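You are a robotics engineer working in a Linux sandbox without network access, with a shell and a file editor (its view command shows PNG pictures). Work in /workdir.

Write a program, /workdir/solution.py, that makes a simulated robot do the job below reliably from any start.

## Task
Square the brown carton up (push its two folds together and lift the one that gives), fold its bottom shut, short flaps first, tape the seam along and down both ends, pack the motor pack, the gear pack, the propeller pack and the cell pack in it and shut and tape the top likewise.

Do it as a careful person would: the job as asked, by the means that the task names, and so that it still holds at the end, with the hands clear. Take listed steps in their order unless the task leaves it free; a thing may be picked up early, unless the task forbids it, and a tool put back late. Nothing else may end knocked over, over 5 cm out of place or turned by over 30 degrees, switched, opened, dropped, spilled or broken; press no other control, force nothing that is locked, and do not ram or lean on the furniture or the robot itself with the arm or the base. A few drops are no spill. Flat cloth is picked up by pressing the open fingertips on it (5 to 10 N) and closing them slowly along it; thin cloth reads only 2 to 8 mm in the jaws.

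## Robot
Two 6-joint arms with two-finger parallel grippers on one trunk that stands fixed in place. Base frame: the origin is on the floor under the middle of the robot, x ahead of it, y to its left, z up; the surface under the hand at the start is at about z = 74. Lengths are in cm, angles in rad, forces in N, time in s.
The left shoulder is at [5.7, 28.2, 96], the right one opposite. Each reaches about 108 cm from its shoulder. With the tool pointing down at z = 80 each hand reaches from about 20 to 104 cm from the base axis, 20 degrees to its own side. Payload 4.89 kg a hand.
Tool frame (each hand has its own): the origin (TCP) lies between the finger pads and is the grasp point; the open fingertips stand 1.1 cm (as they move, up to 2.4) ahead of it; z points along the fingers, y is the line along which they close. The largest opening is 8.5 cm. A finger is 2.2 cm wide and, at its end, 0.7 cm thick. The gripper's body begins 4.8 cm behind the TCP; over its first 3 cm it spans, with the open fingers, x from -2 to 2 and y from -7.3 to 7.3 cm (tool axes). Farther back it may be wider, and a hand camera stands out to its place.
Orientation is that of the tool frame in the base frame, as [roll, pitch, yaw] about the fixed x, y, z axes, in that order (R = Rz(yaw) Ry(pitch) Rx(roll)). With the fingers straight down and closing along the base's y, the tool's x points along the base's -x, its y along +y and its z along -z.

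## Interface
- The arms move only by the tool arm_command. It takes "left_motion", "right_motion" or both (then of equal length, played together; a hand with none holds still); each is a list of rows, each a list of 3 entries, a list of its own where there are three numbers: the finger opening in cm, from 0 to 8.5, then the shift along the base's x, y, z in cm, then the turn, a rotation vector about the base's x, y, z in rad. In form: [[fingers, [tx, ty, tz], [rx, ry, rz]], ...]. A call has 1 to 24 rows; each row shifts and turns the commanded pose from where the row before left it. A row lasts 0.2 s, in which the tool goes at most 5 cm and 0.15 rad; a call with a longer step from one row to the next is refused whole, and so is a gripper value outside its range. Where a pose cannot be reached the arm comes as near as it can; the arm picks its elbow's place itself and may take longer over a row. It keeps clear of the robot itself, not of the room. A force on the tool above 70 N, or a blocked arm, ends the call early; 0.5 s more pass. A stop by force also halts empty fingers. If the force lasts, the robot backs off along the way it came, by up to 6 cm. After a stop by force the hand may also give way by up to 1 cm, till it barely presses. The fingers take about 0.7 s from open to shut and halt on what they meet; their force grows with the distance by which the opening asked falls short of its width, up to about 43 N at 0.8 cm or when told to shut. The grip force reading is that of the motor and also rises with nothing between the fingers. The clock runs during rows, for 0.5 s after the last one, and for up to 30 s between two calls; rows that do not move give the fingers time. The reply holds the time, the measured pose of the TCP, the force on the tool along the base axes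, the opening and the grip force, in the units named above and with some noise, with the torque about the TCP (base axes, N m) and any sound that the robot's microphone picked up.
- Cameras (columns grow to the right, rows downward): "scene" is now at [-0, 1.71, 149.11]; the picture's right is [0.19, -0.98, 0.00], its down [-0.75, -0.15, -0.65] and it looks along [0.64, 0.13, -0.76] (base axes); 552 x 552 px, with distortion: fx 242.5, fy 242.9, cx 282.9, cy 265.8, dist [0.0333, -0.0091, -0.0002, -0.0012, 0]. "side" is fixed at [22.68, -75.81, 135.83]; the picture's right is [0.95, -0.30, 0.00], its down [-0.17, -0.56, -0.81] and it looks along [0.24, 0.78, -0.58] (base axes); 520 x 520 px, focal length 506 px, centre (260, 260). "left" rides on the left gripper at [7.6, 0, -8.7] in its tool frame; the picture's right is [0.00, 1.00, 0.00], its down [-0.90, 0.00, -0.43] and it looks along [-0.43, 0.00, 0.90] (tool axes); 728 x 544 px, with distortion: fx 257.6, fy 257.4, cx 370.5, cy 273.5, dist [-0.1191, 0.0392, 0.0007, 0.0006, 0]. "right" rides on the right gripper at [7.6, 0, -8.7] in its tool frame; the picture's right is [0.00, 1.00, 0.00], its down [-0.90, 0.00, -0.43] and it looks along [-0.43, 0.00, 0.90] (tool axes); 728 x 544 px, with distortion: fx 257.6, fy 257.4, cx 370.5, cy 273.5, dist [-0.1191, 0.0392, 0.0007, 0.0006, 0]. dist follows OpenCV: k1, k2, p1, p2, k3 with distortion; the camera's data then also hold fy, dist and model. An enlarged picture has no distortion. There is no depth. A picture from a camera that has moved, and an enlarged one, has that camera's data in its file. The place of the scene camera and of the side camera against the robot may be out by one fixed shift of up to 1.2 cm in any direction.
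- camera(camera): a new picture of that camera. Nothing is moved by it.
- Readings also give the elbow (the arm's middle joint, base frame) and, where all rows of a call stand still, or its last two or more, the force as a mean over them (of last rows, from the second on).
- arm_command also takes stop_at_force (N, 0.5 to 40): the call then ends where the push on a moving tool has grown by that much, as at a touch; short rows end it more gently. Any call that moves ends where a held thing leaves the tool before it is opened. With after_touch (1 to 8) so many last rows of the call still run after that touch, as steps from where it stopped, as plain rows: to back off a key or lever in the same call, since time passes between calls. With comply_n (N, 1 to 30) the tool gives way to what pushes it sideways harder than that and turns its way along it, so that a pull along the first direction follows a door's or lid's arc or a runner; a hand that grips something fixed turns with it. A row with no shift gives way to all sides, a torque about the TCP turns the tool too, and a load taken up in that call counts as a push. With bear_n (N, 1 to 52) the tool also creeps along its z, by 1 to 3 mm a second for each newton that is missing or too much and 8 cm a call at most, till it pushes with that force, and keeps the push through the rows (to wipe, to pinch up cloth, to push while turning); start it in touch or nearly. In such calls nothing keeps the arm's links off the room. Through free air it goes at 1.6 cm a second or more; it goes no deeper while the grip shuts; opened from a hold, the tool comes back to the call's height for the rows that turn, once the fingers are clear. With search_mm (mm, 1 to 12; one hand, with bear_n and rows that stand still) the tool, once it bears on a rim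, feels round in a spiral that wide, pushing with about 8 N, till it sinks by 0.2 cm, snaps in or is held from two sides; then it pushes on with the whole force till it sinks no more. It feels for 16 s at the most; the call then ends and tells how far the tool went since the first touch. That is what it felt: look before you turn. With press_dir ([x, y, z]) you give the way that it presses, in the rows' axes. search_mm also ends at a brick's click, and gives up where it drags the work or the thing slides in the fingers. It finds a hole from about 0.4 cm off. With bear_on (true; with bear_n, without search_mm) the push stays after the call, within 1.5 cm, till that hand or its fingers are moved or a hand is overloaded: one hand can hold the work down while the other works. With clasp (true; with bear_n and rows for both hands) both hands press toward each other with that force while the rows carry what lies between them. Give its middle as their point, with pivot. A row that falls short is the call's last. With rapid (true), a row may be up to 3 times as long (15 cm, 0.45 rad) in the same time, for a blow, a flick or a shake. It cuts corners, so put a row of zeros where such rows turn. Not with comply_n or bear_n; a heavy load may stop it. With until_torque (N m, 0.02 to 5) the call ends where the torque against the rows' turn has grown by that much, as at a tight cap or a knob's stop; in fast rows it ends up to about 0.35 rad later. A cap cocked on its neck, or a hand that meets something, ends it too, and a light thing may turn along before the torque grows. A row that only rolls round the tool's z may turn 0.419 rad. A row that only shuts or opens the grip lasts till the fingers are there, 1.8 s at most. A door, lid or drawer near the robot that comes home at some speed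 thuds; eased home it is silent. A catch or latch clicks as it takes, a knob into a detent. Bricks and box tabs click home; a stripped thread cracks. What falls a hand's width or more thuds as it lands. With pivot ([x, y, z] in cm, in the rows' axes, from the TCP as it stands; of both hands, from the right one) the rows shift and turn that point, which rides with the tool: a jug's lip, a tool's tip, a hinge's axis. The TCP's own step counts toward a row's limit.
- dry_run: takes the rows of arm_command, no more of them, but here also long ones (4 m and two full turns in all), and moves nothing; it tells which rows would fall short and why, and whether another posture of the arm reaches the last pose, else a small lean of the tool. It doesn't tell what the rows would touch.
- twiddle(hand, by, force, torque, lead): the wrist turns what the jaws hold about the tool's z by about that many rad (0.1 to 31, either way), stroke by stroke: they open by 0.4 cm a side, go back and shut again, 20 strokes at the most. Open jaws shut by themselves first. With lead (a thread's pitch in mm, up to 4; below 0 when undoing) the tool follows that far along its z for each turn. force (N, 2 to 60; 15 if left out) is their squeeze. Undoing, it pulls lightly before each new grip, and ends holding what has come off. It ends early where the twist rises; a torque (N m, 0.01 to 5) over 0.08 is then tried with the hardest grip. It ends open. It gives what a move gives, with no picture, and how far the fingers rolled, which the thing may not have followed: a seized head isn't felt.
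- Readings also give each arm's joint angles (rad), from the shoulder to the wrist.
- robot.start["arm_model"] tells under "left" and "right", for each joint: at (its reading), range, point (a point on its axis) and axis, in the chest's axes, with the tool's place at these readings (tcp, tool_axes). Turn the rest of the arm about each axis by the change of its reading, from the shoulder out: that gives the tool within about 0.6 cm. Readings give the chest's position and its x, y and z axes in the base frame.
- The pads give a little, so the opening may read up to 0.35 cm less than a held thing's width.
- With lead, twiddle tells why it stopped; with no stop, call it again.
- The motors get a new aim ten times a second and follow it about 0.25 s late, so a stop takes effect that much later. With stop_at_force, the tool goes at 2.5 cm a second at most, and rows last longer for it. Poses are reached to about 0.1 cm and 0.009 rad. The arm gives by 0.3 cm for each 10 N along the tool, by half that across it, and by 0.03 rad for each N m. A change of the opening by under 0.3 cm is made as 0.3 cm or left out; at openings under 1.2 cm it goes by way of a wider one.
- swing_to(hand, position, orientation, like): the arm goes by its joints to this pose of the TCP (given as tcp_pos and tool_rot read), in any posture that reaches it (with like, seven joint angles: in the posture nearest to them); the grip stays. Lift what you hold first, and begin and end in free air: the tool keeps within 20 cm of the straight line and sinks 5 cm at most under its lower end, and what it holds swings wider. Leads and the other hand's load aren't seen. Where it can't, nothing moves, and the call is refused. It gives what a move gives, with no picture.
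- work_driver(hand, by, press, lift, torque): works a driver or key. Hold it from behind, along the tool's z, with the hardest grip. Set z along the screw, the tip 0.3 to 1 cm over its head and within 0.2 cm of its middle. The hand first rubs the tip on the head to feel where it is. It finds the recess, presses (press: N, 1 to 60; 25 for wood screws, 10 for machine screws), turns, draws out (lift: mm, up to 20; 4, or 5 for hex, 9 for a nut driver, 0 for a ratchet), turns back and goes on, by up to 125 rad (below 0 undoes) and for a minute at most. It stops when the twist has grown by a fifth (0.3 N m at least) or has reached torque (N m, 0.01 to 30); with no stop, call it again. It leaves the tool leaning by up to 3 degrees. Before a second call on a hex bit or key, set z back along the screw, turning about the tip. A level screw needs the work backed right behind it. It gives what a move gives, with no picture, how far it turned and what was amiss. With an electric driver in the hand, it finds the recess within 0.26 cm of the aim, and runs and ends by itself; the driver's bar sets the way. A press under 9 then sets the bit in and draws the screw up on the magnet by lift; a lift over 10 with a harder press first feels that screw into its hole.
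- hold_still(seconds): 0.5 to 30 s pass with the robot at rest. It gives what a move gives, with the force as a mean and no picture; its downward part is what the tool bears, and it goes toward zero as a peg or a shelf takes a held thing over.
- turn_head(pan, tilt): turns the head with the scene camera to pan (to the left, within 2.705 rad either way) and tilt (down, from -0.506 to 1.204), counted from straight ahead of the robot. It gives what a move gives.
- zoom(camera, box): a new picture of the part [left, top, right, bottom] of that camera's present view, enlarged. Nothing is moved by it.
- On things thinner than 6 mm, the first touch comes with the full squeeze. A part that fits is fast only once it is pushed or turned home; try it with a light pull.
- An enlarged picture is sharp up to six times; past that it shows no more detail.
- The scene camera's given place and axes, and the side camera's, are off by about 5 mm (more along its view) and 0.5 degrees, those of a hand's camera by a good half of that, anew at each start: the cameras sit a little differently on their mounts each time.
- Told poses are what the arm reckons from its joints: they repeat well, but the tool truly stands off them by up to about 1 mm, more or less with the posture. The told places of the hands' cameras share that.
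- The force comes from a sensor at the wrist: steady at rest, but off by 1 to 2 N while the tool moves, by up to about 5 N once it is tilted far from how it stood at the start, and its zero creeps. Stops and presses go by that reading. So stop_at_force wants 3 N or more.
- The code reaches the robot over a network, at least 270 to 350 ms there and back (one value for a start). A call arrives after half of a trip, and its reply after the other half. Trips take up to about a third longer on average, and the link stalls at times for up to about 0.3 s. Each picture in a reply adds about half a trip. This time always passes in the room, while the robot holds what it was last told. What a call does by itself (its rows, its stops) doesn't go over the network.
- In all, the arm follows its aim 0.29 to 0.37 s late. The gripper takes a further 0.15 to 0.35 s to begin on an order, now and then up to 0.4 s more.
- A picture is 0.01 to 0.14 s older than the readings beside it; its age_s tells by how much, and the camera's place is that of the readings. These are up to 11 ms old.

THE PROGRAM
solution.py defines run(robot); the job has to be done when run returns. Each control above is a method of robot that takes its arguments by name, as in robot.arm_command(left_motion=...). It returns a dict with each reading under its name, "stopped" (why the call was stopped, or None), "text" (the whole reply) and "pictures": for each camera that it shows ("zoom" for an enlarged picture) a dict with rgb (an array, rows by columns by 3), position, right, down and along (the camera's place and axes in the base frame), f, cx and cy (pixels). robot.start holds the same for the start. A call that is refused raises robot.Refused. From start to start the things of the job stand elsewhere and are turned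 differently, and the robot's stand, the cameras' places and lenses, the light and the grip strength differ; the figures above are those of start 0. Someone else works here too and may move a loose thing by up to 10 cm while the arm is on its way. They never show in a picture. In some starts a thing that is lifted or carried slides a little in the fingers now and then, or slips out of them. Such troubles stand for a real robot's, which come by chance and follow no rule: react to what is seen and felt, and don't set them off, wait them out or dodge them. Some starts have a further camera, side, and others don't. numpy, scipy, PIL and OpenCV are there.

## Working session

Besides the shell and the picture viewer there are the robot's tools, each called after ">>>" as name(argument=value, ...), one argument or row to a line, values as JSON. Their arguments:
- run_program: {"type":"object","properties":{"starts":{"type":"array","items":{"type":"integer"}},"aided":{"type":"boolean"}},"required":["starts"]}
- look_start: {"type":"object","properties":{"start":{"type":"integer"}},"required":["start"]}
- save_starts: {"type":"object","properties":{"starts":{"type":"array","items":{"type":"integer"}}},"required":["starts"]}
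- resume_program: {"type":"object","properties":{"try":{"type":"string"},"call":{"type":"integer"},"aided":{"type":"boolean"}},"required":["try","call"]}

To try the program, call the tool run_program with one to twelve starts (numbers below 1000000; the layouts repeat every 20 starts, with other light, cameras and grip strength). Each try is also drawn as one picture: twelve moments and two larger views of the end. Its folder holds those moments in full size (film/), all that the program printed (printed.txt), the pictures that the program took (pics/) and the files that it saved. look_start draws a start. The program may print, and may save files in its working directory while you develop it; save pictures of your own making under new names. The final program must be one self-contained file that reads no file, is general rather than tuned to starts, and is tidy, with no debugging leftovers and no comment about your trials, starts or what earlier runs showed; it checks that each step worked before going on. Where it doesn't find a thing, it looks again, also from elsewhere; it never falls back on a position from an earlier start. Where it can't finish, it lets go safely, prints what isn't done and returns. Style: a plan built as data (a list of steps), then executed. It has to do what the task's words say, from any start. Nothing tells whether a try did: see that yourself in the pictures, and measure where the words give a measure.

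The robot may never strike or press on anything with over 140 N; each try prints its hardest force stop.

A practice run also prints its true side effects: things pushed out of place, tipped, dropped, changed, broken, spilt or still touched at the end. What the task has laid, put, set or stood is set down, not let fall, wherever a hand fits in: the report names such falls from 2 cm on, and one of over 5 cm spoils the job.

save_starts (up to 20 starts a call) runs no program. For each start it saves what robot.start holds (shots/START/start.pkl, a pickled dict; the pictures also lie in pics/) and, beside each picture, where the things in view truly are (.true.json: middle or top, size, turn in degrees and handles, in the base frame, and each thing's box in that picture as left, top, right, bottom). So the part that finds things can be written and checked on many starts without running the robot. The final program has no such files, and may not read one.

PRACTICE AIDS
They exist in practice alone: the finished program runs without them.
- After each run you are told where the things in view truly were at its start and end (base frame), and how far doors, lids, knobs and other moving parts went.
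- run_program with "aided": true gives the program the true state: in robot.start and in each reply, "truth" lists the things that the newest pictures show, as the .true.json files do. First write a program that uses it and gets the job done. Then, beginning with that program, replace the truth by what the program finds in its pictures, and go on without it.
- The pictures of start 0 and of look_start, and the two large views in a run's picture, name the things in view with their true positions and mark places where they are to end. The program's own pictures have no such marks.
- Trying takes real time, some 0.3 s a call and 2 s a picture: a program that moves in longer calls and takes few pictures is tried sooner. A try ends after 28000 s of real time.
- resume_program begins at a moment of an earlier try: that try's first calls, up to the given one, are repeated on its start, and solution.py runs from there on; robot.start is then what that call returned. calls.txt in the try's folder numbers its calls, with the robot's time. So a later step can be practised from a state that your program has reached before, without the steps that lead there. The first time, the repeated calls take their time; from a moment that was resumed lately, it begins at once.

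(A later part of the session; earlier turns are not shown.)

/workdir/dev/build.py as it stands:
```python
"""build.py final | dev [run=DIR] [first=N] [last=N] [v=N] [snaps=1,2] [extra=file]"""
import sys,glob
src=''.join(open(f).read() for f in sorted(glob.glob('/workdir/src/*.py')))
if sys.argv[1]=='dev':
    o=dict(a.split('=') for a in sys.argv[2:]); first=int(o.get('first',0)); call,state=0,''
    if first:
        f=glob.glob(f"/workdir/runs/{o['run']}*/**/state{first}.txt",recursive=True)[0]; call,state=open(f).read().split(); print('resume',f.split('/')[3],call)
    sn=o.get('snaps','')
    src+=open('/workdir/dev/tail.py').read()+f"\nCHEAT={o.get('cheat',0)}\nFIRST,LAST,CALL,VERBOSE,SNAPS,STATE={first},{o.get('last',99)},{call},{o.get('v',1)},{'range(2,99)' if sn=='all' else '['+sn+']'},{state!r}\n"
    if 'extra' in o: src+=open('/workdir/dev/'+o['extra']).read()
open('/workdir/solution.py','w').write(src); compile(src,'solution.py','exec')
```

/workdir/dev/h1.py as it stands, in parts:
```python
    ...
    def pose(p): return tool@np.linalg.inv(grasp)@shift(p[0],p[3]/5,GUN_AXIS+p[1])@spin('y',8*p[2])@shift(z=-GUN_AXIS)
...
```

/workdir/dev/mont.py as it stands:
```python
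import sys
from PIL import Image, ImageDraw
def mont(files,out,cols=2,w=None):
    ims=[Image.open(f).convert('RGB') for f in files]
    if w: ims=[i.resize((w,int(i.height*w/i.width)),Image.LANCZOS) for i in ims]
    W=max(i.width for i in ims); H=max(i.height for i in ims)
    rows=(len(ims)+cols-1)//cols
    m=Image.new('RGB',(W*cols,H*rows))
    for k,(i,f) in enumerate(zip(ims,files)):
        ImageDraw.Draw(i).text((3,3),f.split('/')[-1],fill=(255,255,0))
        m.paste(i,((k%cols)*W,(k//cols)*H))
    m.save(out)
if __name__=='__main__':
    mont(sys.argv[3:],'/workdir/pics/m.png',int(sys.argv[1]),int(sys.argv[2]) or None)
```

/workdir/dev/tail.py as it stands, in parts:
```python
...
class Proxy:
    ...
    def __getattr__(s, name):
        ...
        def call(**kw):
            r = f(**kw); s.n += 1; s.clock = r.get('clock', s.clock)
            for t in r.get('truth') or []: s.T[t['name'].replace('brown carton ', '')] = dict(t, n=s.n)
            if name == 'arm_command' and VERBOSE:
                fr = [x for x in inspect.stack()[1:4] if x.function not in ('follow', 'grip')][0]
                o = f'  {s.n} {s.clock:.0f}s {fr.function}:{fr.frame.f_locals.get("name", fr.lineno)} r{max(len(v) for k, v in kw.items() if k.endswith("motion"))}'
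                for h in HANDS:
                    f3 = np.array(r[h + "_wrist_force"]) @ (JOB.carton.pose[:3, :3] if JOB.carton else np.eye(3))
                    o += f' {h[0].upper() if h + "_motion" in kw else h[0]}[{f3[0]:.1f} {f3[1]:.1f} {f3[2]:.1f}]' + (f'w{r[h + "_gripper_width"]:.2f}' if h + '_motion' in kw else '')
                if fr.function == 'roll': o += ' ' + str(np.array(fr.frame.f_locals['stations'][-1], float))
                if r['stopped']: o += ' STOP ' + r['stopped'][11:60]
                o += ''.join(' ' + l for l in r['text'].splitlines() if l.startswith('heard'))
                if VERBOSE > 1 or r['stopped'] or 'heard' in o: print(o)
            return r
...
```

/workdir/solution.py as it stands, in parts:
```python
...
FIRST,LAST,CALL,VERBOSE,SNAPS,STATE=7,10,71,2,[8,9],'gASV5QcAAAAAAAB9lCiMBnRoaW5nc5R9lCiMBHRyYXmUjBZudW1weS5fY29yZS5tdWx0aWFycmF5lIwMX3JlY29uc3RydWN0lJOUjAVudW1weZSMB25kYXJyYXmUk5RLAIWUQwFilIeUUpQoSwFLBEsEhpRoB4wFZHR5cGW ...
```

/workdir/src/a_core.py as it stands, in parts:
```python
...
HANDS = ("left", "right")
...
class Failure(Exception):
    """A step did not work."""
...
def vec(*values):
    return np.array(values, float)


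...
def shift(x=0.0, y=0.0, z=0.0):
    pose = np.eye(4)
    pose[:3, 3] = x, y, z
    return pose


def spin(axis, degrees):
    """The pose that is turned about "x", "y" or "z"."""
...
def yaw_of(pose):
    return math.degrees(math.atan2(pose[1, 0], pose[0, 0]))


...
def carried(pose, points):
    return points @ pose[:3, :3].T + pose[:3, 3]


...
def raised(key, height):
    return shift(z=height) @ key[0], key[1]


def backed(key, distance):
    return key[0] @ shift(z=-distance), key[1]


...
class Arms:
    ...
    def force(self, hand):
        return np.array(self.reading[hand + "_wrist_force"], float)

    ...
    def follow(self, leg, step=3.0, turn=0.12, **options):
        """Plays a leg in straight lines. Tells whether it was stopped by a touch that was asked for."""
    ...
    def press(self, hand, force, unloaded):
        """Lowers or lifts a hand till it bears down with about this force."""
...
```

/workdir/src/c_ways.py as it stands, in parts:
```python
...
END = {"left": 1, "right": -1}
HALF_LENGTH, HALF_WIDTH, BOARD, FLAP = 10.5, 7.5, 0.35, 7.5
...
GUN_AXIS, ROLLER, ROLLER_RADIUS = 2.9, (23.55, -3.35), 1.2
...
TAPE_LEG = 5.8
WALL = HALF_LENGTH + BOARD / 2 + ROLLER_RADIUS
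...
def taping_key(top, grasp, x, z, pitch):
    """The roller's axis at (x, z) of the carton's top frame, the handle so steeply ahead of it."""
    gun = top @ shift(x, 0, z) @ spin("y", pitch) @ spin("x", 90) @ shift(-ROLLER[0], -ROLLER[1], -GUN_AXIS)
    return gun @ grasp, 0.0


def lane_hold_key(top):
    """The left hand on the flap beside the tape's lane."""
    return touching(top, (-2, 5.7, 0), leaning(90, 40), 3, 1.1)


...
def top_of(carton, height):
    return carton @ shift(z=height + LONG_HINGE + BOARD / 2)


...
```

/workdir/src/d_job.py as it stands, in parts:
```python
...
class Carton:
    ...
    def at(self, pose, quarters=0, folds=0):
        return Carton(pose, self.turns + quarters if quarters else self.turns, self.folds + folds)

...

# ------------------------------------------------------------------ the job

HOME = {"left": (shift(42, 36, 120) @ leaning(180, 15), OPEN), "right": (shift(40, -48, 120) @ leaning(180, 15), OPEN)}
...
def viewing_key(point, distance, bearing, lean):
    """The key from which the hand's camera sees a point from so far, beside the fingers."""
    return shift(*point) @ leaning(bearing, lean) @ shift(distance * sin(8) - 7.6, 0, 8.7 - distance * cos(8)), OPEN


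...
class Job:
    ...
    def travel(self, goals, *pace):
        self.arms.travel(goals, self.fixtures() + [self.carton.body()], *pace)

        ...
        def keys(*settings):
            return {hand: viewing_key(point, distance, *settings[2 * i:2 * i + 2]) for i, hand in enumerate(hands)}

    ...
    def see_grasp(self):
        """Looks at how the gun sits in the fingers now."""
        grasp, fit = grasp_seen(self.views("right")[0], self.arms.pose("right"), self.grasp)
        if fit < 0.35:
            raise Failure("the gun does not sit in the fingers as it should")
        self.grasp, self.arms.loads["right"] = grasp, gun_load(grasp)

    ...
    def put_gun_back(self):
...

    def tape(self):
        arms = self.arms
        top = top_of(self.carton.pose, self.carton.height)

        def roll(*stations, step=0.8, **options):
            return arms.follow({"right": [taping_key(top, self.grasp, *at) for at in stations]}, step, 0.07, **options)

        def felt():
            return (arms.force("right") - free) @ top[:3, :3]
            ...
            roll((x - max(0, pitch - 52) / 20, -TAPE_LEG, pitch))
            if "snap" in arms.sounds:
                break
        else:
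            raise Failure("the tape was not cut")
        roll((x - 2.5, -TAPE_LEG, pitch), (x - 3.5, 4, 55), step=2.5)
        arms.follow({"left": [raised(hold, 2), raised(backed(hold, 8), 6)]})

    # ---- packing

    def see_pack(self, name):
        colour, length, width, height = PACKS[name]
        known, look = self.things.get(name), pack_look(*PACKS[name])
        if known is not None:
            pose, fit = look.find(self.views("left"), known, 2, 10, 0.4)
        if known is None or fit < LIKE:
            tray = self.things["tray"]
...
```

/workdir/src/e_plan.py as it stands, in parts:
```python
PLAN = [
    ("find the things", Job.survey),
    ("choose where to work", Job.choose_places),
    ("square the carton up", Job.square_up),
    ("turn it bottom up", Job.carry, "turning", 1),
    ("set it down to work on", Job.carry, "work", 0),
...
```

>>> resume_program(
  try="041_start8",
  call=71,
  aided=true,
)

```text
start 8: the program ran to its end; ended at 282 s after 56 calls; force stops 0; side effects: none; picture: runs/047_start8/film.png
truly, at the start (base frame, cm): brown carton middle [49.0, -13.7, 74.2], turned -91.0 degrees; motor pack middle [55.6, 19.9, 75.9], turned -20.0 degrees; brown carton inside top [45.0, -13.6, 81.8], turned -91.0 degrees; gear pack middle [52.6, 11.4, 75.7], turned -20.0 degrees; propeller pack middle [67.0, 15.8, 75.6], turned -20.0 degrees; cell pack middle [63.9, 7.4, 76.0], turned -20.0 degrees; brown carton back top flap middle [57.2, -28.8, 75.1], turned to 0.0 degrees (shut 90.0, open 0.0); brown carton right top flap middle [56.7, -31.8, 74.4], turned to -0.0 degrees (shut 90.0, open 0.0); packing tray middle [59.8, 13.6, 74.7], turned -110.0 degrees; brown carton back wall middle [48.8, -28.7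, 75.1], turned to 178.0 degrees (shut 90.0, open 0.0); brown carton front top flap middle [57.4, -13.8, 74.2], turned to 0.0 degrees (shut 90.0, open 0.0); carton leaflet middle [84.1, -23.7, 87.3], turned -96.0 degrees; brown carton left top flap middle [57.0, -10.8, 74.8], turned to 0.0 degrees (shut 90.0, open 0.0); brown carton right wall middle [48.7, -31.7, 74.4], turned to 2.0 degrees (shut 90.0, open 0.0); brown carton left wall middle [49.0, -10.7, 74.8], turned to 2.0 degrees (shut 90.0, open 0.0); brown carton back bottom flap middle [40.4, -28.6, 75.1], turned to 0.0 degrees (shut 90.0, open 0.0)
truly, at the end (base frame, cm): brown carton middle [44.2, -19.4, 86.1], turned -118.0 degrees; motor pack middle [55.6, 19.9, 75.9], turned -20.0 degrees; brown carton inside top [51.0, -23.0, 90.1], turned -118.0 degrees; gear pack middle [52.6, 11.4, 75.7], turned -20.0 degrees; propeller pack middle [67.0, 15.8, 75.6], turned -20.0 degrees; cell pack middle [63.9, 7.4, 76.0], turned -20.0 degrees; blue tape gun middle [61.6, -58.5, 76.9], turned -19.0 degrees; brown carton front bottom flap middle [47.6, -21.2, 90.7], turned to 90.3 degrees (shut 90.0, open 0.0); brown carton right bottom flap middle [47.8, -29.2, 90.3], turned to 90.0 degrees (shut 90.0, open 0.0); brown carton left bottom flap middle [54.0, -17.0, 90.3], turned to 89.9 degrees (shut 90.0, open 0.0); brown carton back bottom flap middle [54.2, -25.1, 90.7], turned to 90.0 degrees (shut 90.0, open 0.0); brown carton right wall middle [45.9, -32.6, 86.1], turned to 88.4 degrees (shut 90.0, open 0.0); brown carton left wall middle [55.9, -13.7, 86.1], turned to 88.4 degrees (shut 90.0, open 0.0); brown carton back wall middle [57.6, -26.9, 86.1], turned to 91.6 degrees (shut 90.0, open 0.0); brown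 carton front top flap middle [44.3, -19.4, 77.8], turned to 2.0 degrees (shut 90.0, open 0.0); brown carton right top flap middle [45.9, -32.6, 78.2], turned to -0.0 degrees (shut 90.0, open 0.0)
truly, parts that move: brown carton back top flap turns from 90 (shut) to 0 (open) degrees: 0 at the start, 0 to 8.5 on the way, 6.2 at the end; brown carton right top flap turns from 90 (shut) to 0 (open) degrees: -0 at the start, -0 to -0 on the way, -0 at the end; brown carton back wall turns from 90 (shut) to 0 (open) degrees: 178 at the start, 91.1 to 178 on the way, 91.6 at the end; brown carton front top flap turns from 90 (shut) to 0 (open) degrees: 0 at the start, 0 to 2.5 on the way, 2 at the end; brown carton left top flap turns from 90 (shut) to 0 (open) degrees: 0 at the start, 0 to 0 on the way, 0 at the end; brown carton right wall turns from 90 (shut) to 0 (open) degrees: 2 at the start, 2 to 88.9 on the way, 88.4 at the end; brown carton left wall turns from 90 (shut) to 0 (open) degrees: 2 at the start, 2 to 88.9 on the way, 88.4 at the end; brown carton back bottom flap turns from 90 (shut) to 0 (open) degrees: 0 at the start, -13.1 to 90.1 on the way, 90 at the end
4]w2.23 [ 9.98  0.6  90.  ]
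  99 228s roll:1281 r4 l[-2.1 -1.3 6.9] R[4.6 -1.8 0.6]w2.30 [ 9.08  0.41 84.  ]
  100 230s roll:1281 r5 l[-3.0 -1.1 7.4] R[4.5 -2.1 1.2]w2.45 [ 8.    0.28 77.  ]
  101 231s roll:1281 r4 l[-1.6 -1.1 6.8] R[-1.9 -3.0 11.1]w2.52 [ 6.5   0.17 73.  ]
  102 233s roll:1281 r4 l[-1.9 -1.1 7.2] R[-1.4 -3.1 5.1]w2.48 [ 5.    0.33 70.  ] heard: rip
  103 235s tape:1315 r7 L[1.5 -0.7 -1.4]w3.02 r[-2.3 -2.6 6.0] STOP row 3 (left hand): the held thing left the tool;  heard: rip
  104 237s tape:1315 r5 L[1.8 -0.2 -0.7]w3.02 r[-2.2 -2.5 5.4]
  105 239s tape:1317 r2 L[1.9 -0.4 2.9]w3.02 r[-2.1 -2.5 5.3]
  106 240s press:368 r1 L[2.5 0.5 5.4]w3.02 r[-2.0 -2.7 4.9]
  107 242s roll:1281 r4 l[2.3 -0.6 5.3] R[-1.1 -2.4 14.6]w2.45 [ 1.    0.33 70.  ] heard: rip
  108 244s roll:1281 r4 l[2.1 0.1 6.0] R[-1.5 -2.9 7.7]w2.45 [-3.    0.59 70.  ] heard: rip
  109 246s roll:1281 r8 l[2.5 -0.2 5.5] R[-2.0 -3.2 3.0]w2.38 [-7.    0.67 57.  ] heard: rip, rip
  110 249s roll:1281 r6 l[2.3 0.7 5.6] R[-2.1 -2.5 2.1]w2.38 [-10.    0.6  47. ] heard: rip
  111 252s roll:1281 r10 l[2.6 -0.3 6.0] R[-2.5 -2.2 -4.0]w2.20 [-12.47  -0.4   36.  ]
  112 253s roll:1281 r2 l[2.4 -0.5 5.8] R[-3.0 -2.7 -3.9]w2.20 [-12.24  -1.5   35.  ]
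  113 255s roll:1281 r3 l[2.3 -0.3 6.0] R[-3.0 -2.2 -3.9]w2.20 [-12.04  -3.2   35.  ]
  114 256s roll:1281 r4 l[2.4 0.2 5.8] R[-5.0 -2.1 -3.1]w2.20 [-11.84  -5.8   35.  ]
  115 259s roll:1281 r5 l[2.0 -1.2 5.3] R[-5.2 -2.2 -4.1]w2.20 [-11.84  -5.8   45.  ]
  116 260s roll:1281 r4 l[4.8 -0.6 5.9] R[-8.1 -2.9 -2.5]w2.20 [-11.89  -5.8   53.  ] heard: snap
  117 263s roll:1281 r6 l[3.8 -0.4 5.9] R[-2.9 -2.8 -4.5]w2.20 [-15.34   4.    55.  ]
  118 265s tape:1334 r5 L[2.7 -0.2 -1.5]w3.02 r[-3.1 -2.5 -4.6]
  120 snap F[-0.01  8.03 12.1 ] B[-0.13 -7.32 12.1 ] L[10.62  0.52 12.1 ] R[-10.76   0.19  12.1 ] dyaw 0.8 bbf=90 bw=92 fbf=90 lbf=90 lw=88 rbf=90 rw=88
#9 put the tape gun back @120 265s
  121 270s travel:405 r11 l[1.9 -0.2 -1.3] R[-2.2 -2.5 -3.8]w2.20
  122 grasp slide 0.6 turn 0.8 fit 0.62 err [-0.0 -0.0 -0.0]
  123 276s put_gun_back:1270 r18 l[2.7 -0.3 -0.9] R[1.2 3.2 -3.4]w2.20
  124 278s put_gun_back:1271 r4 l[2.0 -0.4 -0.9] R[1.3 3.5 0.7]w2.20
  125 280s put_gun_back:1273 r1 l[2.4 -0.4 -1.1] R[1.5 3.0 -0.2]w6.05
  126 281s put_gun_back:1274 r3 l[2.4 -0.0 -0.7] R[1.6 3.1 -1.2]w6.08
  127 snap F[-0.01  8.03 12.1 ] B[-0.13 -7.32 12.1 ] L[10.62  0.52 12.1 ] R[-10.76   0.19  12.1 ] dyaw 0.8 bbf=90 bw=92 fbf=90 lbf=90 lw=88 rbf=90 rw=88
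END @127 281s
```

```bash
cd /workdir && head -32 runs/047_start8/printed.txt | cut -c1-130; python3 dev/mont.py 2 700 $(ls runs/047_start8/pics/*zoom*.png | tail -1) $(ls runs/047_start8/pics/*right.png | tail -1)
```

```text
#7 take the tape gun @71 168s
  search legs_for [ 27.   0. -15.] room 1.0 at 13
  72 174s travel:405 r24 l[1.5 0.4 10.3] R[0.4 0.0 -0.1]w8.53
  73 179s travel:405 r18 l[1.7 -0.4 9.8] R[1.7 2.7 -0.9]w8.53
  74 see_gun  [52.1 -57.0 -18.6] fit 0.52 err [0.5 0.2 -0.4]
  search legs_for [ 27.   0. -15.] room 1.0 at 13
  75 183s take_gun:1254 r1 l[1.7 0.2 10.0] R[1.8 2.6 -0.2]w6.01
  76 187s take_gun:1255 r14 l[1.8 0.3 10.0] R[1.7 2.9 0.1]w6.01
  77 189s take_gun:1257 r1 l[2.2 1.0 10.4] R[1.2 1.9 -0.6]w2.20
  78 grasp slide 0.6 turn -0.3 fit 0.65 err [-0.1 0.1 -0.0]
  79 194s take_gun:1261 r17 l[2.3 0.4 10.3] R[-2.2 -2.1 -3.6]w2.20
  80 196s take_gun:1262 r1 l[1.8 0.2 10.2] R[-2.5 -2.6 -3.9]w2.20
#8 tape the bottom @80 196s
  81 202s travel:405 r24 l[1.5 -0.7 9.9] R[-3.7 -3.2 -3.3]w2.20
  82 grasp slide 0.0 turn 1.8 fit 0.63 err [-0.0 -0.0 0.0]
  83 205s roll:1281 r5 l[1.8 0.4 10.5] R[-3.1 -2.9 -2.8]w2.20 [13.2 -5.8 95. ]
  84 207s roll:1281 r2 l[2.0 0.5 10.4] R[0.1 -3.1 -3.6]w2.20 [11.88 -5.8  95.  ]
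  85 208s roll:1281 r1 l[1.8 0.3 10.7] R[1.2 -2.6 -2.8]w2.20 [11.56 -5.8  95.  ]
  86 209s roll:1281 r1 l[1.6 0.3 10.0] R[2.0 -3.0 -2.7]w2.20 [11.33 -5.8  95.  ]
  87 210s roll:1281 r1 l[0.4 0.2 10.1] R[2.6 -2.8 -3.2]w2.20 [11.17 -5.8  95.  ]
  88 212s roll:1281 r1 l[0.7 0.3 10.3] R[2.4 -2.5 -3.7]w2.20 [11.05 -5.8  95.  ]
  89 213s roll:1281 r1 l[0.4 0.2 10.3] R[2.5 -2.9 -3.5]w2.23 [10.93 -5.8  95.  ]
  90 214s roll:1281 r1 l[0.0 -0.1 10.2] R[3.2 -2.8 -2.5]w2.23 [10.81 -5.8  95.  ]
  91 215s roll:1281 r1 l[0.1 -0.2 10.2] R[3.5 -2.3 -3.5]w2.23 [10.71 -5.8  95.  ]
  92 217s roll:1281 r6 l[-1.1 -0.7 10.6] R[2.1 -3.3 -4.2]w2.23 [10.71 -1.   95.  ] heard: rip
  93 219s roll:1281 r2 l[-0.3 -0.5 10.6] R[1.8 -2.8 -1.7]w2.23 [10.71  0.1  95.  ]
  94 220s roll:1281 r1 l[0.1 -0.3 10.3] R[-0.0 -3.1 -2.1]w2.23 [10.71  0.45 95.  ] heard: rip
  95 221s press:368 r1 L[1.1 0.4 9.1]w7.16 r[-0.1 -3.3 -2.1]
  96 223s press:368 r1 L[0.6 0.4 9.2]w7.16 r[0.2 -3.1 -2.0]
  97 224s press:368 r1 L[0.7 0.7 7.5]w7.16 r[0.0 -3.2 -2.1]
  98 226s roll:1281 r4 l[-0.7 -0.5 7.4] R[2.8 -3.2 -1.4]w2.23 [ 9.98  0.6  90.  ]
  99 228s roll:1281 r4 l[-2.1 -1.3 6.9] R[4.6 -1.8 0.6]w2.30 [ 9.08  0.41 84.  ]
```

View /workdir/pics/m.png

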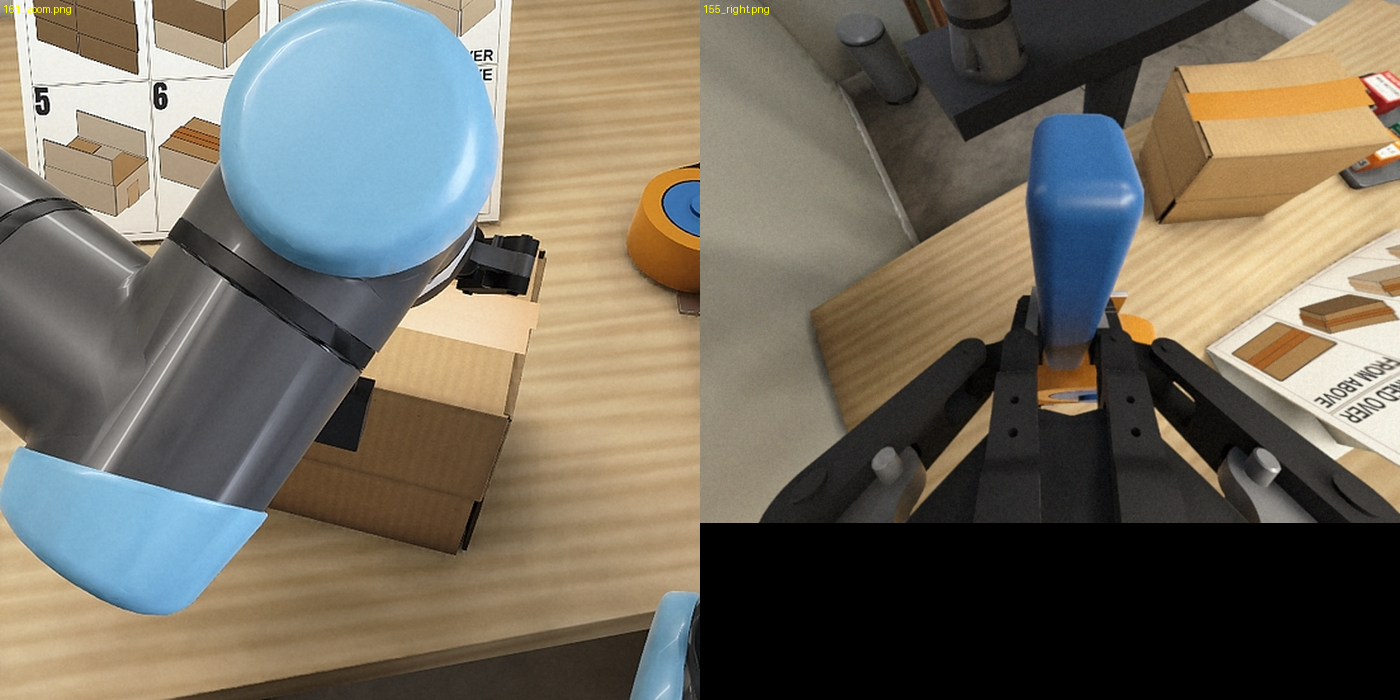

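```bash
cd /workdir && cat > dev/x6.py <<'E'
def inspect_tape(job):
    c = job.carton; top = top_of(c.pose, c.height)
    job.travel({h: viewing_key(carried(top, vec(END[h] * 8, 0, -1)), 24, yaw_of(top) + 90 - 90 * END[h], 25) for h in HANDS})
    for h in HANDS: job.robot.camera(camera=h)
PLAN.insert(10, ('inspect', inspect_tape))
E
python3 dev/build.py dev run=047 first=10 last=11 v=1 extra=x6.py
```

```text
resume 047_start8 127
```

>>> resume_program(
  try="047_start8",
  call=127,
  aided=true,
)

```text
start 8: the program ran to its end; ended at 292 s after 4 calls; force stops 0; side effects: none; picture: runs/048_start8/film.png
truly, at the start (base frame, cm): brown carton middle [49.0, -13.7, 74.2], turned -91.0 degrees; motor pack middle [55.6, 19.9, 75.9], turned -20.0 degrees; brown carton inside top [45.0, -13.6, 81.8], turned -91.0 degrees; gear pack middle [52.6, 11.4, 75.7], turned -20.0 degrees; propeller pack middle [67.0, 15.8, 75.6], turned -20.0 degrees; cell pack middle [63.9, 7.4, 76.0], turned -20.0 degrees; brown carton back top flap middle [57.2, -28.8, 75.1], turned to 0.0 degrees (shut 90.0, open 0.0); brown carton right top flap middle [56.7, -31.8, 74.4], turned to -0.0 degrees (shut 90.0, open 0.0); packing tray middle [59.8, 13.6, 74.7], turned -110.0 degrees; brown carton back wall middle [48.8, -28.7, 75.1], turned to 178.0 degrees (shut 90.0, open 0.0); brown carton front top flap middle [57.4, -13.8, 74.2], turned to 0.0 degrees (shut 90.0, open 0.0); carton leaflet middle [84.1, -23.7, 87.3], turned -96.0 degrees; brown carton left top flap middle [57.0, -10.8, 74.8], turned to 0.0 degrees (shut 90.0, open 0.0); brown carton right wall middle [48.7, -31.7, 74.4], turned to 2.0 degrees (shut 90.0, open 0.0); brown carton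 left wall middle [49.0, -10.7, 74.8], turned to 2.0 degrees (shut 90.0, open 0.0); brown carton back bottom flap middle [40.4, -28.6, 75.1], turned to 0.0 degrees (shut 90.0, open 0.0)
truly, at the end (base frame, cm): brown carton middle [44.2, -19.4, 86.1], turned -118.0 degrees; motor pack middle [55.6, 19.9, 75.9], turned -20.0 degrees; brown carton inside top [51.0, -23.0, 90.1], turned -118.0 degrees; gear pack middle [52.6, 11.4, 75.7], turned -20.0 degrees; propeller pack middle [67.0, 15.8, 75.6], turned -20.0 degrees; cell pack middle [63.9, 7.4, 76.0], turned -20.0 degrees; brown carton right bottom flap middle [47.8, -29.2, 90.3], turned to 90.0 degrees (shut 90.0, open 0.0); brown carton left bottom flap middle [54.0, -17.0, 90.3], turned to 89.9 degrees (shut 90.0, open 0.0); brown carton back bottom flap middle [54.2, -25.1, 90.7], turned to 90.0 degrees (shut 90.0, open 0.0); brown carton front bottom flap middle [47.6, -21.2, 90.7], turned to 90.3 degrees (shut 90.0, open 0.0); brown carton right wall middle [45.9, -32.6, 86.1], turned to 88.4 degrees (shut 90.0, open 0.0); brown carton left wall middle [55.9, -13.7, 86.1], turned to 88.4 degrees (shut 90.0, open 0.0); brown carton back wall middle [57.6, -26.9, 86.1], turned to 91.6 degrees (shut 90.0, open 0.0); brown carton right top flap middle [45.9, -32.6, 78.2], turned to -0.0 degrees (shut 90.0, open 0.0); brown carton left top flap middle [55.9, -13.7, 78.2], turned to 0.0 degrees (shut 90.0, open 0.0); brown carton front top flap middle [44.3, -19.4, 77.8], turned to 1.9 degrees (shut 90.0, open 0.0)
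truly, parts that move: brown carton back top flap turns from 90 (shut) to 0 (open) degrees: 0 at the start, 0 to 6.2 on the way, 1.5 at the end; brown carton right top flap turns from 90 (shut) to 0 (open) degrees: -0 at the start, -0 to -0 on the way, -0 at the end; brown carton back wall turns from 90 (shut) to 0 (open) degrees: 178 at the start, 91.6 to 178 on the way, 91.6 at the end; brown carton front top flap turns from 90 (shut) to 0 (open) degrees: 0 at the start, 0 to 2.5 on the way, 1.9 at the end; brown carton left top flap turns from 90 (shut) to 0 (open) degrees: 0 at the start, 0 to 0 on the way, 0 at the end; brown carton right wall turns from 90 (shut) to 0 (open) degrees: 2 at the start, 2 to 88.4 on the way, 88.4 at the end; brown carton left wall turns from 90 (shut) to 0 (open) degrees: 2 at the start, 2 to 88.4 on the way, 88.4 at the end; brown carton back bottom flap turns from 90 (shut) to 0 (open) degrees: 0 at the start, 0 to 90.1 on the way, 90 at the end
#10 inspect @127 282s
END @131 290s
```

```bash
cd /workdir && python3 dev/mont.py 2 728 $(ls runs/048_start8/pics/*left.png | tail -1) $(ls runs/048_start8/pics/*right.png | tail -1)
```

```text
(no output)
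```

View /workdir/pics/m.png

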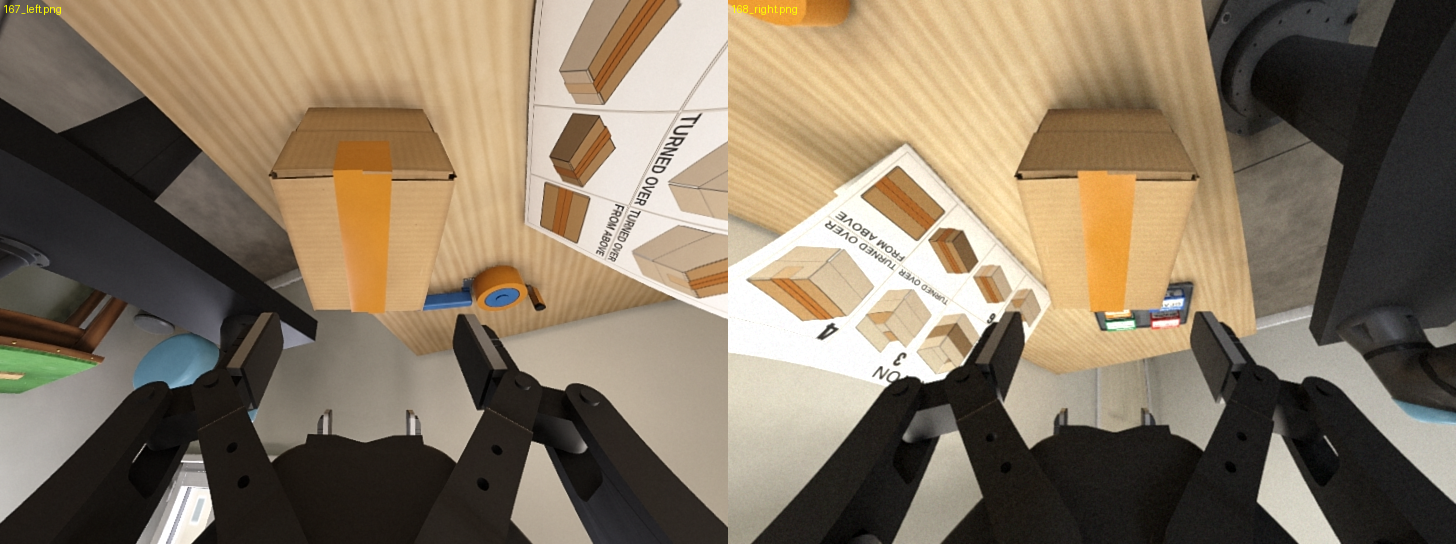

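```bash
cd /workdir && grep -l snap runs/0[23]*/printed.txt | xargs grep -c "heard: .*snap\|'snap'" ; for r in 033 034 035 036; do echo == $r; grep -B9 -A1 "snap" runs/${r}_start10/printed.txt | cut -c1-170 | tail -12; done
```

```text
runs/033_start10/printed.txt:1
runs/037_start8/printed.txt:0
runs/038_start8/printed.txt:0
runs/039_start8/printed.txt:0
== 033
172s  L[48.97 -8.86 92.78] F[0.2 1.8 9.4] w7.0 ERR [ 0.   -0.03  0.32] 0.01
(-10.9, 0.95, 45) [1.86 1.51 4.9 ] [0.14, -0.4, 0.43] [0.2 1.7 8.6]
(-11.6, 0.6, 40) [0.08 1.48 0.7 ] [-0.49, 0.01, 0.27] [0.2 1.9 8.6]
(-11.85, -0.3, 36) [0.01 0.78 0.8 ] [-0.6, 0.1, 0.38] [0.2 1.9 8.8]
(-11.85, -2.5, 35) [-2.19  2.22  1.5 ] [-0.65, 0.13, 0.25] [0.8 1.8 8.5]
    heard: rip
(-11.85, -5.5, 35) [-2.4   0.89  2.1 ] [-0.72, 0.13, 0.28] [0.4 1.9 9. ]
   T brown[44.9, -11.5, 86.1] -129 90 blue [37.8, -32.7, 97.4] 51 90 bbf=90 bw=92 fbf=90 ftf=2 lbf=90 ltf=-0 lw=88 rbf=90 rw=88
(-11.85, -5.5, 45) [-1.32  0.99 -0.6 ] [-0.62, 0.23, 0.19] [0.5 2.1 9. ]
    heard: snap
(-11.85, -5.5, 52) [-4.03  1.62  1.  ] [-0.76, 0.27, 0.12] [1.5 2.3 8.6]
== 034
== 035
== 036
```

```bash
cd /workdir && cat > dev/x7.py <<'E'
def exp(job):
    arms = job.arms; top = top_of(job.carton.pose, job.carton.height)
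    job.grasp = shift(*job.grasp[:3, 3]) @ spin("y", -1.8) @ shift(*-job.grasp[:3, 3]) @ job.grasp
    arms.keys = {'left': (arms.pose('left'), 3.0), 'right': (taping_key(top, job.grasp, -10, 0.6, 47))}
    free = vec(-2.9, -2.8, -4.5)
    def roll(*stations, step=0.8): arms.follow({"right": [taping_key(top, job.grasp, *at) for at in stations]}, step, 0.07)
    def felt(): return arms.force("right") @ top[:3, :3] - free
    roll((-11.5, 0.7, 45), (-12.2, 0.3, 40), (-12.5, -0.4, 36), (-12.5, -1.5, 35))
    x = -12
    for _ in range(6):
        roll((x, -1.5, 35))
        if -felt()[0] > 5: break
        x += np.clip((6 + felt()[0]) / 15, 0.1, 0.4)
    for z in (-2.5, -3.5, -4.5, -5.2, -5.8):
        roll((x, z, 35)); x += np.clip((6 + felt()[0]) / 20, -0.3, 0.3)
    for pitch in (42, 48, 53, 60):
        roll((x - max(0, pitch - 42) / 25, -5.8, pitch))
        if 'snap' in arms.sounds: break
    roll((x - 2.5, -TAPE_LEG, pitch), (x - 3.5, 4, 55), step=2.5)
    hold = lane_hold_key(top); arms.follow({"left": [raised(hold, 2), raised(backed(hold, 8), 6)]})
    job.robot.camera(camera='right')
    job.travel({'left': viewing_key(carried(top, vec(8, 0, -1)), 30, yaw_of(top), 25)})
    job.put_gun_back()
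    job.travel({'right': viewing_key(carried(top, vec(-8, 0, -1)), 24, yaw_of(top) + 180, 25)}); job.robot.camera(camera='right')
PLAN.insert(8, ('exp', exp)); CALL = 110
E
python3 dev/build.py dev run=047 first=8 last=9 v=2 extra=x7.py
```

```text
resume 047_start8 80
```

>>> resume_program(
  try="047_start8",
  call=110,
  aided=true,
)

```text
start 8: the program ran to its end; ended at 302 s after 25 calls; force stops 0; side effects: none; picture: runs/049_start8/film.png
truly, at the start (base frame, cm): brown carton middle [49.0, -13.7, 74.2], turned -91.0 degrees; motor pack middle [55.6, 19.9, 75.9], turned -20.0 degrees; brown carton inside top [45.0, -13.6, 81.8], turned -91.0 degrees; gear pack middle [52.6, 11.4, 75.7], turned -20.0 degrees; propeller pack middle [67.0, 15.8, 75.6], turned -20.0 degrees; cell pack middle [63.9, 7.4, 76.0], turned -20.0 degrees; brown carton back top flap middle [57.2, -28.8, 75.1], turned to 0.0 degrees (shut 90.0, open 0.0); brown carton right top flap middle [56.7, -31.8, 74.4], turned to -0.0 degrees (shut 90.0, open 0.0); packing tray middle [59.8, 13.6, 74.7], turned -110.0 degrees; brown carton back wall middle [48.8, -28.7, 75.1], turned to 178.0 degrees (shut 90.0, open 0.0); brown carton front top flap middle [57.4, -13.8, 74.2], turned to 0.0 degrees (shut 90.0, open 0.0); carton leaflet middle [84.1, -23.7, 87.3], turned -96.0 degrees; brown carton left top flap middle [57.0, -10.8, 74.8], turned to 0.0 degrees (shut 90.0, open 0.0); brown carton right wall middle [48.7, -31.7, 74.4], turned to 2.0 degrees (shut 90.0, open 0.0); brown carton left wall middle [49.0, -10.7, 74.8], turned to 2.0 degrees (shut 90.0, open 0.0); brown carton back bottom flap middle [40.4, -28.6, 75.1], turned to 0.0 degrees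 (shut 90.0, open 0.0)
truly, at the end (base frame, cm): brown carton middle [44.2, -19.3, 86.1], turned -117.0 degrees; motor pack middle [55.6, 19.9, 75.9], turned -20.0 degrees; brown carton inside top [51.0, -22.8, 90.1], turned -117.0 degrees; gear pack middle [52.6, 11.4, 75.7], turned -20.0 degrees; propeller pack middle [67.0, 15.8, 75.6], turned -20.0 degrees; cell pack middle [63.9, 7.4, 76.0], turned -20.0 degrees; brown carton right bottom flap middle [47.9, -29.2, 90.3], turned to 89.9 degrees (shut 90.0, open 0.0); brown carton back bottom flap middle [54.3, -24.9, 90.7], turned to 90.0 degrees (shut 90.0, open 0.0); brown carton front bottom flap middle [47.6, -21.1, 90.7], turned to 90.2 degrees (shut 90.0, open 0.0); brown carton right wall middle [46.0, -32.5, 86.1], turned to 88.5 degrees (shut 90.0, open 0.0); brown carton left bottom flap middle [54.0, -16.9, 90.3], turned to 89.9 degrees (shut 90.0, open 0.0); brown carton back wall middle [57.7, -26.7, 86.1], turned to 91.5 degrees (shut 90.0, open 0.0); brown carton right top flap middle [46.0, -32.5, 78.2], turned to -0.0 degrees (shut 90.0, open 0.0); brown carton front top flap middle [44.3, -19.4, 77.8], turned to 1.6 degrees (shut 90.0, open 0.0); carton leaflet middle [84.1, -23.7, 87.3], turned -96.0 degrees; blue tape gun middle [61.5, -58.5, 76.9], turned -19.0 degrees
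truly, parts that move: brown carton back top flap turns from 90 (shut) to 0 (open) degrees: 0 at the start, 0 to 6.2 on the way, 1.4 at the end; brown carton right top flap turns from 90 (shut) to 0 (open) degrees: -0 at the start, -0 to -0 on the way, -0 at the end; brown carton back wall turns from 90 (shut) to 0 (open) degrees: 178 at the start, 91.5 to 178 on the way, 91.5 at the end; brown carton front top flap turns from 90 (shut) to 0 (open) degrees: 0 at the start, 0 to 2.5 on the way, 1.6 at the end; brown carton left top flap turns from 90 (shut) to 0 (open) degrees: 0 at the start, 0 to 0 on the way, 0 at the end; brown carton right wall turns from 90 (shut) to 0 (open) degrees: 2 at the start, 2 to 88.5 on the way, 88.5 at the end; brown carton left wall turns from 90 (shut) to 0 (open) degrees: 2 at the start, 2 to 88.5 on the way, 88.5 at the end; brown carton back bottom flap turns from 90 (shut) to 0 (open) degrees: 0 at the start, 0 to 90.1 on the way, 90 at the end
#8 exp @110 249s
  111 252s roll:1534 r12 l[2.1 -0.3 5.8] R[-2.7 -2.6 -3.9]w2.20 [-12.5  -1.5  35. ]
  112 253s roll:1534 r1 l[2.1 -0.3 5.6] R[-3.4 -2.4 -4.2]w2.20 [-12.   -1.5  35. ]
  113 255s roll:1534 r1 l[3.2 -0.6 5.5] R[-7.0 -2.0 -3.1]w2.20 [-11.63  -1.5   35.  ] heard: rip
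  114 256s roll:1534 r1 l[4.2 -0.2 5.9] R[-6.9 -2.4 -3.7]w2.20 [-11.5  -1.5  35. ]
  115 257s roll:1534 r1 l[4.5 0.2 5.7] R[-8.4 -2.6 -2.9]w2.20 [-11.37  -1.5   35.  ]
  116 258s roll:1534 r2 l[5.2 0.2 6.4] R[-7.7 -2.3 -2.2]w2.20 [-11.37  -2.5   35.  ]
  117 260s roll:1534 r2 l[4.9 -0.0 6.0] R[-8.1 -2.1 -2.2]w2.20 [-11.31  -3.5   35.  ] heard: rip
  118 261s roll:1534 r2 l[5.0 -0.4 6.0] R[-8.8 -2.5 -1.8]w2.20 [-11.27  -4.5   35.  ]
  119 263s roll:1534 r1 l[5.3 -0.3 5.7] R[-8.6 -2.6 -1.7]w2.20 [-11.26  -5.2   35.  ]
  120 264s roll:1534 r1 l[5.0 0.4 6.1] R[-7.8 -1.8 -2.5]w2.20 [-11.25  -5.8   35.  ]
  121 266s roll:1534 r4 l[5.1 0.1 5.4] R[-7.8 -2.8 -3.6]w2.20 [-11.19  -5.8   42.  ]
  122 267s roll:1534 r3 l[4.9 -0.3 5.6] R[-5.5 -2.7 -4.9]w2.20 [-11.43  -5.8   48.  ] heard: snap
  123 270s roll:1534 r6 l[4.0 -0.5 6.3] R[-2.9 -3.4 -4.2]w2.20 [-14.69   4.    55.  ]
  124 272s exp:1548 r5 L[1.8 -0.5 -1.2]w3.02 r[-3.1 -3.1 -4.2]
  126 278s travel:405 r24 L[0.0 -0.2 -0.3]w8.53 r[-3.3 -2.9 -4.1]
  127 281s travel:405 r9 L[-0.1 -1.7 -0.4]w8.53 r[-3.1 -2.9 -4.1]
  128 284s travel:405 r11 l[-0.4 -1.3 -0.5] R[-2.7 -2.1 -3.3]w2.20
  129 grasp slide 0.1 turn 0.3 fit 0.64 err [-0.0 -0.0 -0.1]
  130 290s put_gun_back:1270 r18 l[0.0 -0.7 0.2] R[1.2 2.6 -4.3]w2.20
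  131 292s put_gun_back:1271 r4 l[0.1 -0.8 -0.2] R[0.8 2.1 2.0]w2.20
  132 294s put_gun_back:1273 r1 l[0.0 -0.7 -0.4] R[1.3 3.0 -0.5]w6.05
  133 296s put_gun_back:1274 r3 l[-0.8 -1.5 0.0] R[1.0 3.3 -1.2]w6.08
  134 301s travel:405 r22 l[-0.1 -1.0 -0.2] R[-0.3 0.4 -1.1]w8.53
END @135 301s
```

```bash
cd /workdir && python3 dev/mont.py 1 600 $(ls runs/049_start8/pics/*right.png | tail -1)
```

```text
(no output)
```

View /workdir/pics/m.png

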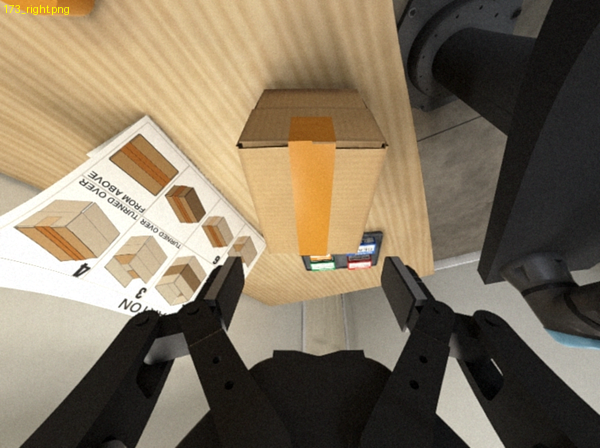

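```bash
cd /workdir && python3 - <<'E'
p='/workdir/src/d_job.py'; s=open(p).read()
a=s.index('    def tape(self):'); b=s.index('    # ---- packing')
s=s[:a]+'''    def hold_beside_lane(self, top):
        arms, hold = self.arms, lane_hold_key(top)
        arms.follow({"left": [raised(arms.keys["left"], 2.5), raised(hold, 2.5), raised(hold, 0.5)]}, 2.5)
        self.unloaded = arms.force("left")
        arms.follow({"left": [raised(hold, -0.2)]}, 0.4)
        arms.press("left", 8, self.unloaded)

    def tape(self):
        arms, top = self.arms, top_of(self.carton.pose, self.carton.height)
        self.travel({"right": taping_key(top, self.grasp, 14, 4, 87)}, 3, 0.1)
        self.see_grasp()
        roller = Roller(arms, top, self.grasp)
        roller.move((14, 3, 90), (WALL + 1.2, -TAPE_LEG, 95), step=2.5)
        arms.press("left", 12, self.unloaded)
        roller.tape_wall(1, -TAPE_LEG, -0.6, 95)
        roller.climb()
        arms.press("left", 8, self.unloaded)
        roller.tape_top((9.2, 88), (8, 80), (6.5, 74), (5, 70))
        self.hold_beside_lane(top)
        roller.tape_top((2, 70), (-1, 70), (-4, 67), (-7, 57), (-9.8, 47))
        height = roller.at[1]
        roller.move((-11.3, height + 0.2, 45), (-12.2, height - 0.3, 40), (-WALL - 0.7, -0.4, 36), (-WALL - 0.7, -1.2, 35))
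        roller.tape_wall(-1, -1.2, -TAPE_LEG, 35)
        roller.cut()
        arms.follow({"left": [raised(arms.keys["left"], 2), raised(backed(arms.keys["left"], 8), 6)]})

'''+s[b:]
s=s.replace('''# ------------------------------------------------------------------ the job
''','''# ------------------------------------------------------------------ the tape gun at work

class Roller:
    """Leads the gun by what its roller feels. A station is (x, z, pitch) in the frame of the carton's top.

    The tape sticks where the roller bears on it with some 4 N, and is heard to rip off the roll then.
    """

    def __init__(self, arms, top, grasp):
        self.arms, self.top, self.grasp, self.at, self.free = arms, top, grasp, None, np.zeros(3)

    def move(self, *stations, step=0.8):
        self.arms.follow({"right": [taping_key(self.top, self.grasp, *at) for at in stations]}, step, 0.07)
        self.at = vec(*stations[-1])

    def push(self, normal):
        """The force with which a face bears on the roller; its normal is given as (x, z)."""
        return ((self.arms.force("right") - self.free) @ self.top[:3, :3])[::2] @ normal

    def corrected(self, station, normal, force, stiffness):
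        """The station, set deeper or less deep by what the push now lacks."""
        return vec(*station) - np.append(normal, 0) * np.clip((force - self.push(normal)) / stiffness, -0.35, 0.35)

    def settle(self, normal, force, stiffness):
        for _ in range(12):
            if self.push(normal) > force - 1:
                return
            self.move(self.corrected(self.at, normal, force, stiffness))
        raise Failure("the roller found nothing firm to bear on")

    def tape_wall(self, end, start, stop, pitch):
        """Begins in the air, just off the end wall."""
        normal, self.free = vec(end, 0), self.arms.force("right")
        for force in (6, 7.5, 9):
            self.arms.sounds.clear()
            self.move((end * WALL, start, pitch))
            self.settle(normal, force, 9)
            for z in np.linspace(start, stop, 4)[1:]:
                self.move(self.corrected((self.at[0], z, pitch), normal, force, 25))
            if "rip" in self.arms.sounds:
                return
            self.move((end * (WALL + 0.6), stop, pitch), (end * (WALL + 0.6), start, pitch), step=1.5)
        raise Failure("the tape did not take hold on the carton's end")

    def climb(self):
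        """Goes on up the first wall till the roller is over its edge."""
        for z in np.arange(ROLLER_RADIUS, 4, 0.4):
            self.move((self.at[0], z, 93))
            if self.push(vec(1, 0)) < 3:
                self.move((HALF_LENGTH - 0.5, z - 0.1, 90))
                return
        raise Failure("the roller did not get over the carton's edge")

    def tape_top(self, *stations):
        normal = vec(0, 1)
        self.arms.sounds.clear()
        for x, pitch in stations:
            self.settle(normal, 6.5, 25)
            self.move(self.corrected((x, self.at[1], pitch), normal, 9, 45), step=1.0)
        if "rip" not in self.arms.sounds:
            raise Failure("the tape did not stick to the flaps")

    def cut(self):
        """Steepens the gun till its blade parts the tape, and takes it off the carton."""
        x, z, _ = self.at
        for pitch in (43, 49, 55, 61, 68):
            self.move((x - (pitch - 43) / 25, z, pitch))
            if "snap" in self.arms.sounds:
                self.move((x - 3, z, pitch), (x - 4, 4, 55), step=2.5)
                return
        raise Failure("the tape was not cut")


# ------------------------------------------------------------------ the job
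''')
open(p,'w').write(s)
p='/workdir/dev/tail.py'; s=open(p).read()
s=s.replace("if fr.function == 'roll':","if fr.function == 'move':")
open(p,'w').write(s)
E
python3 dev/build.py dev run=047 first=8 last=15 v=2 snaps=14 extra=x6.py
```

```text
resume 047_start8 80
```

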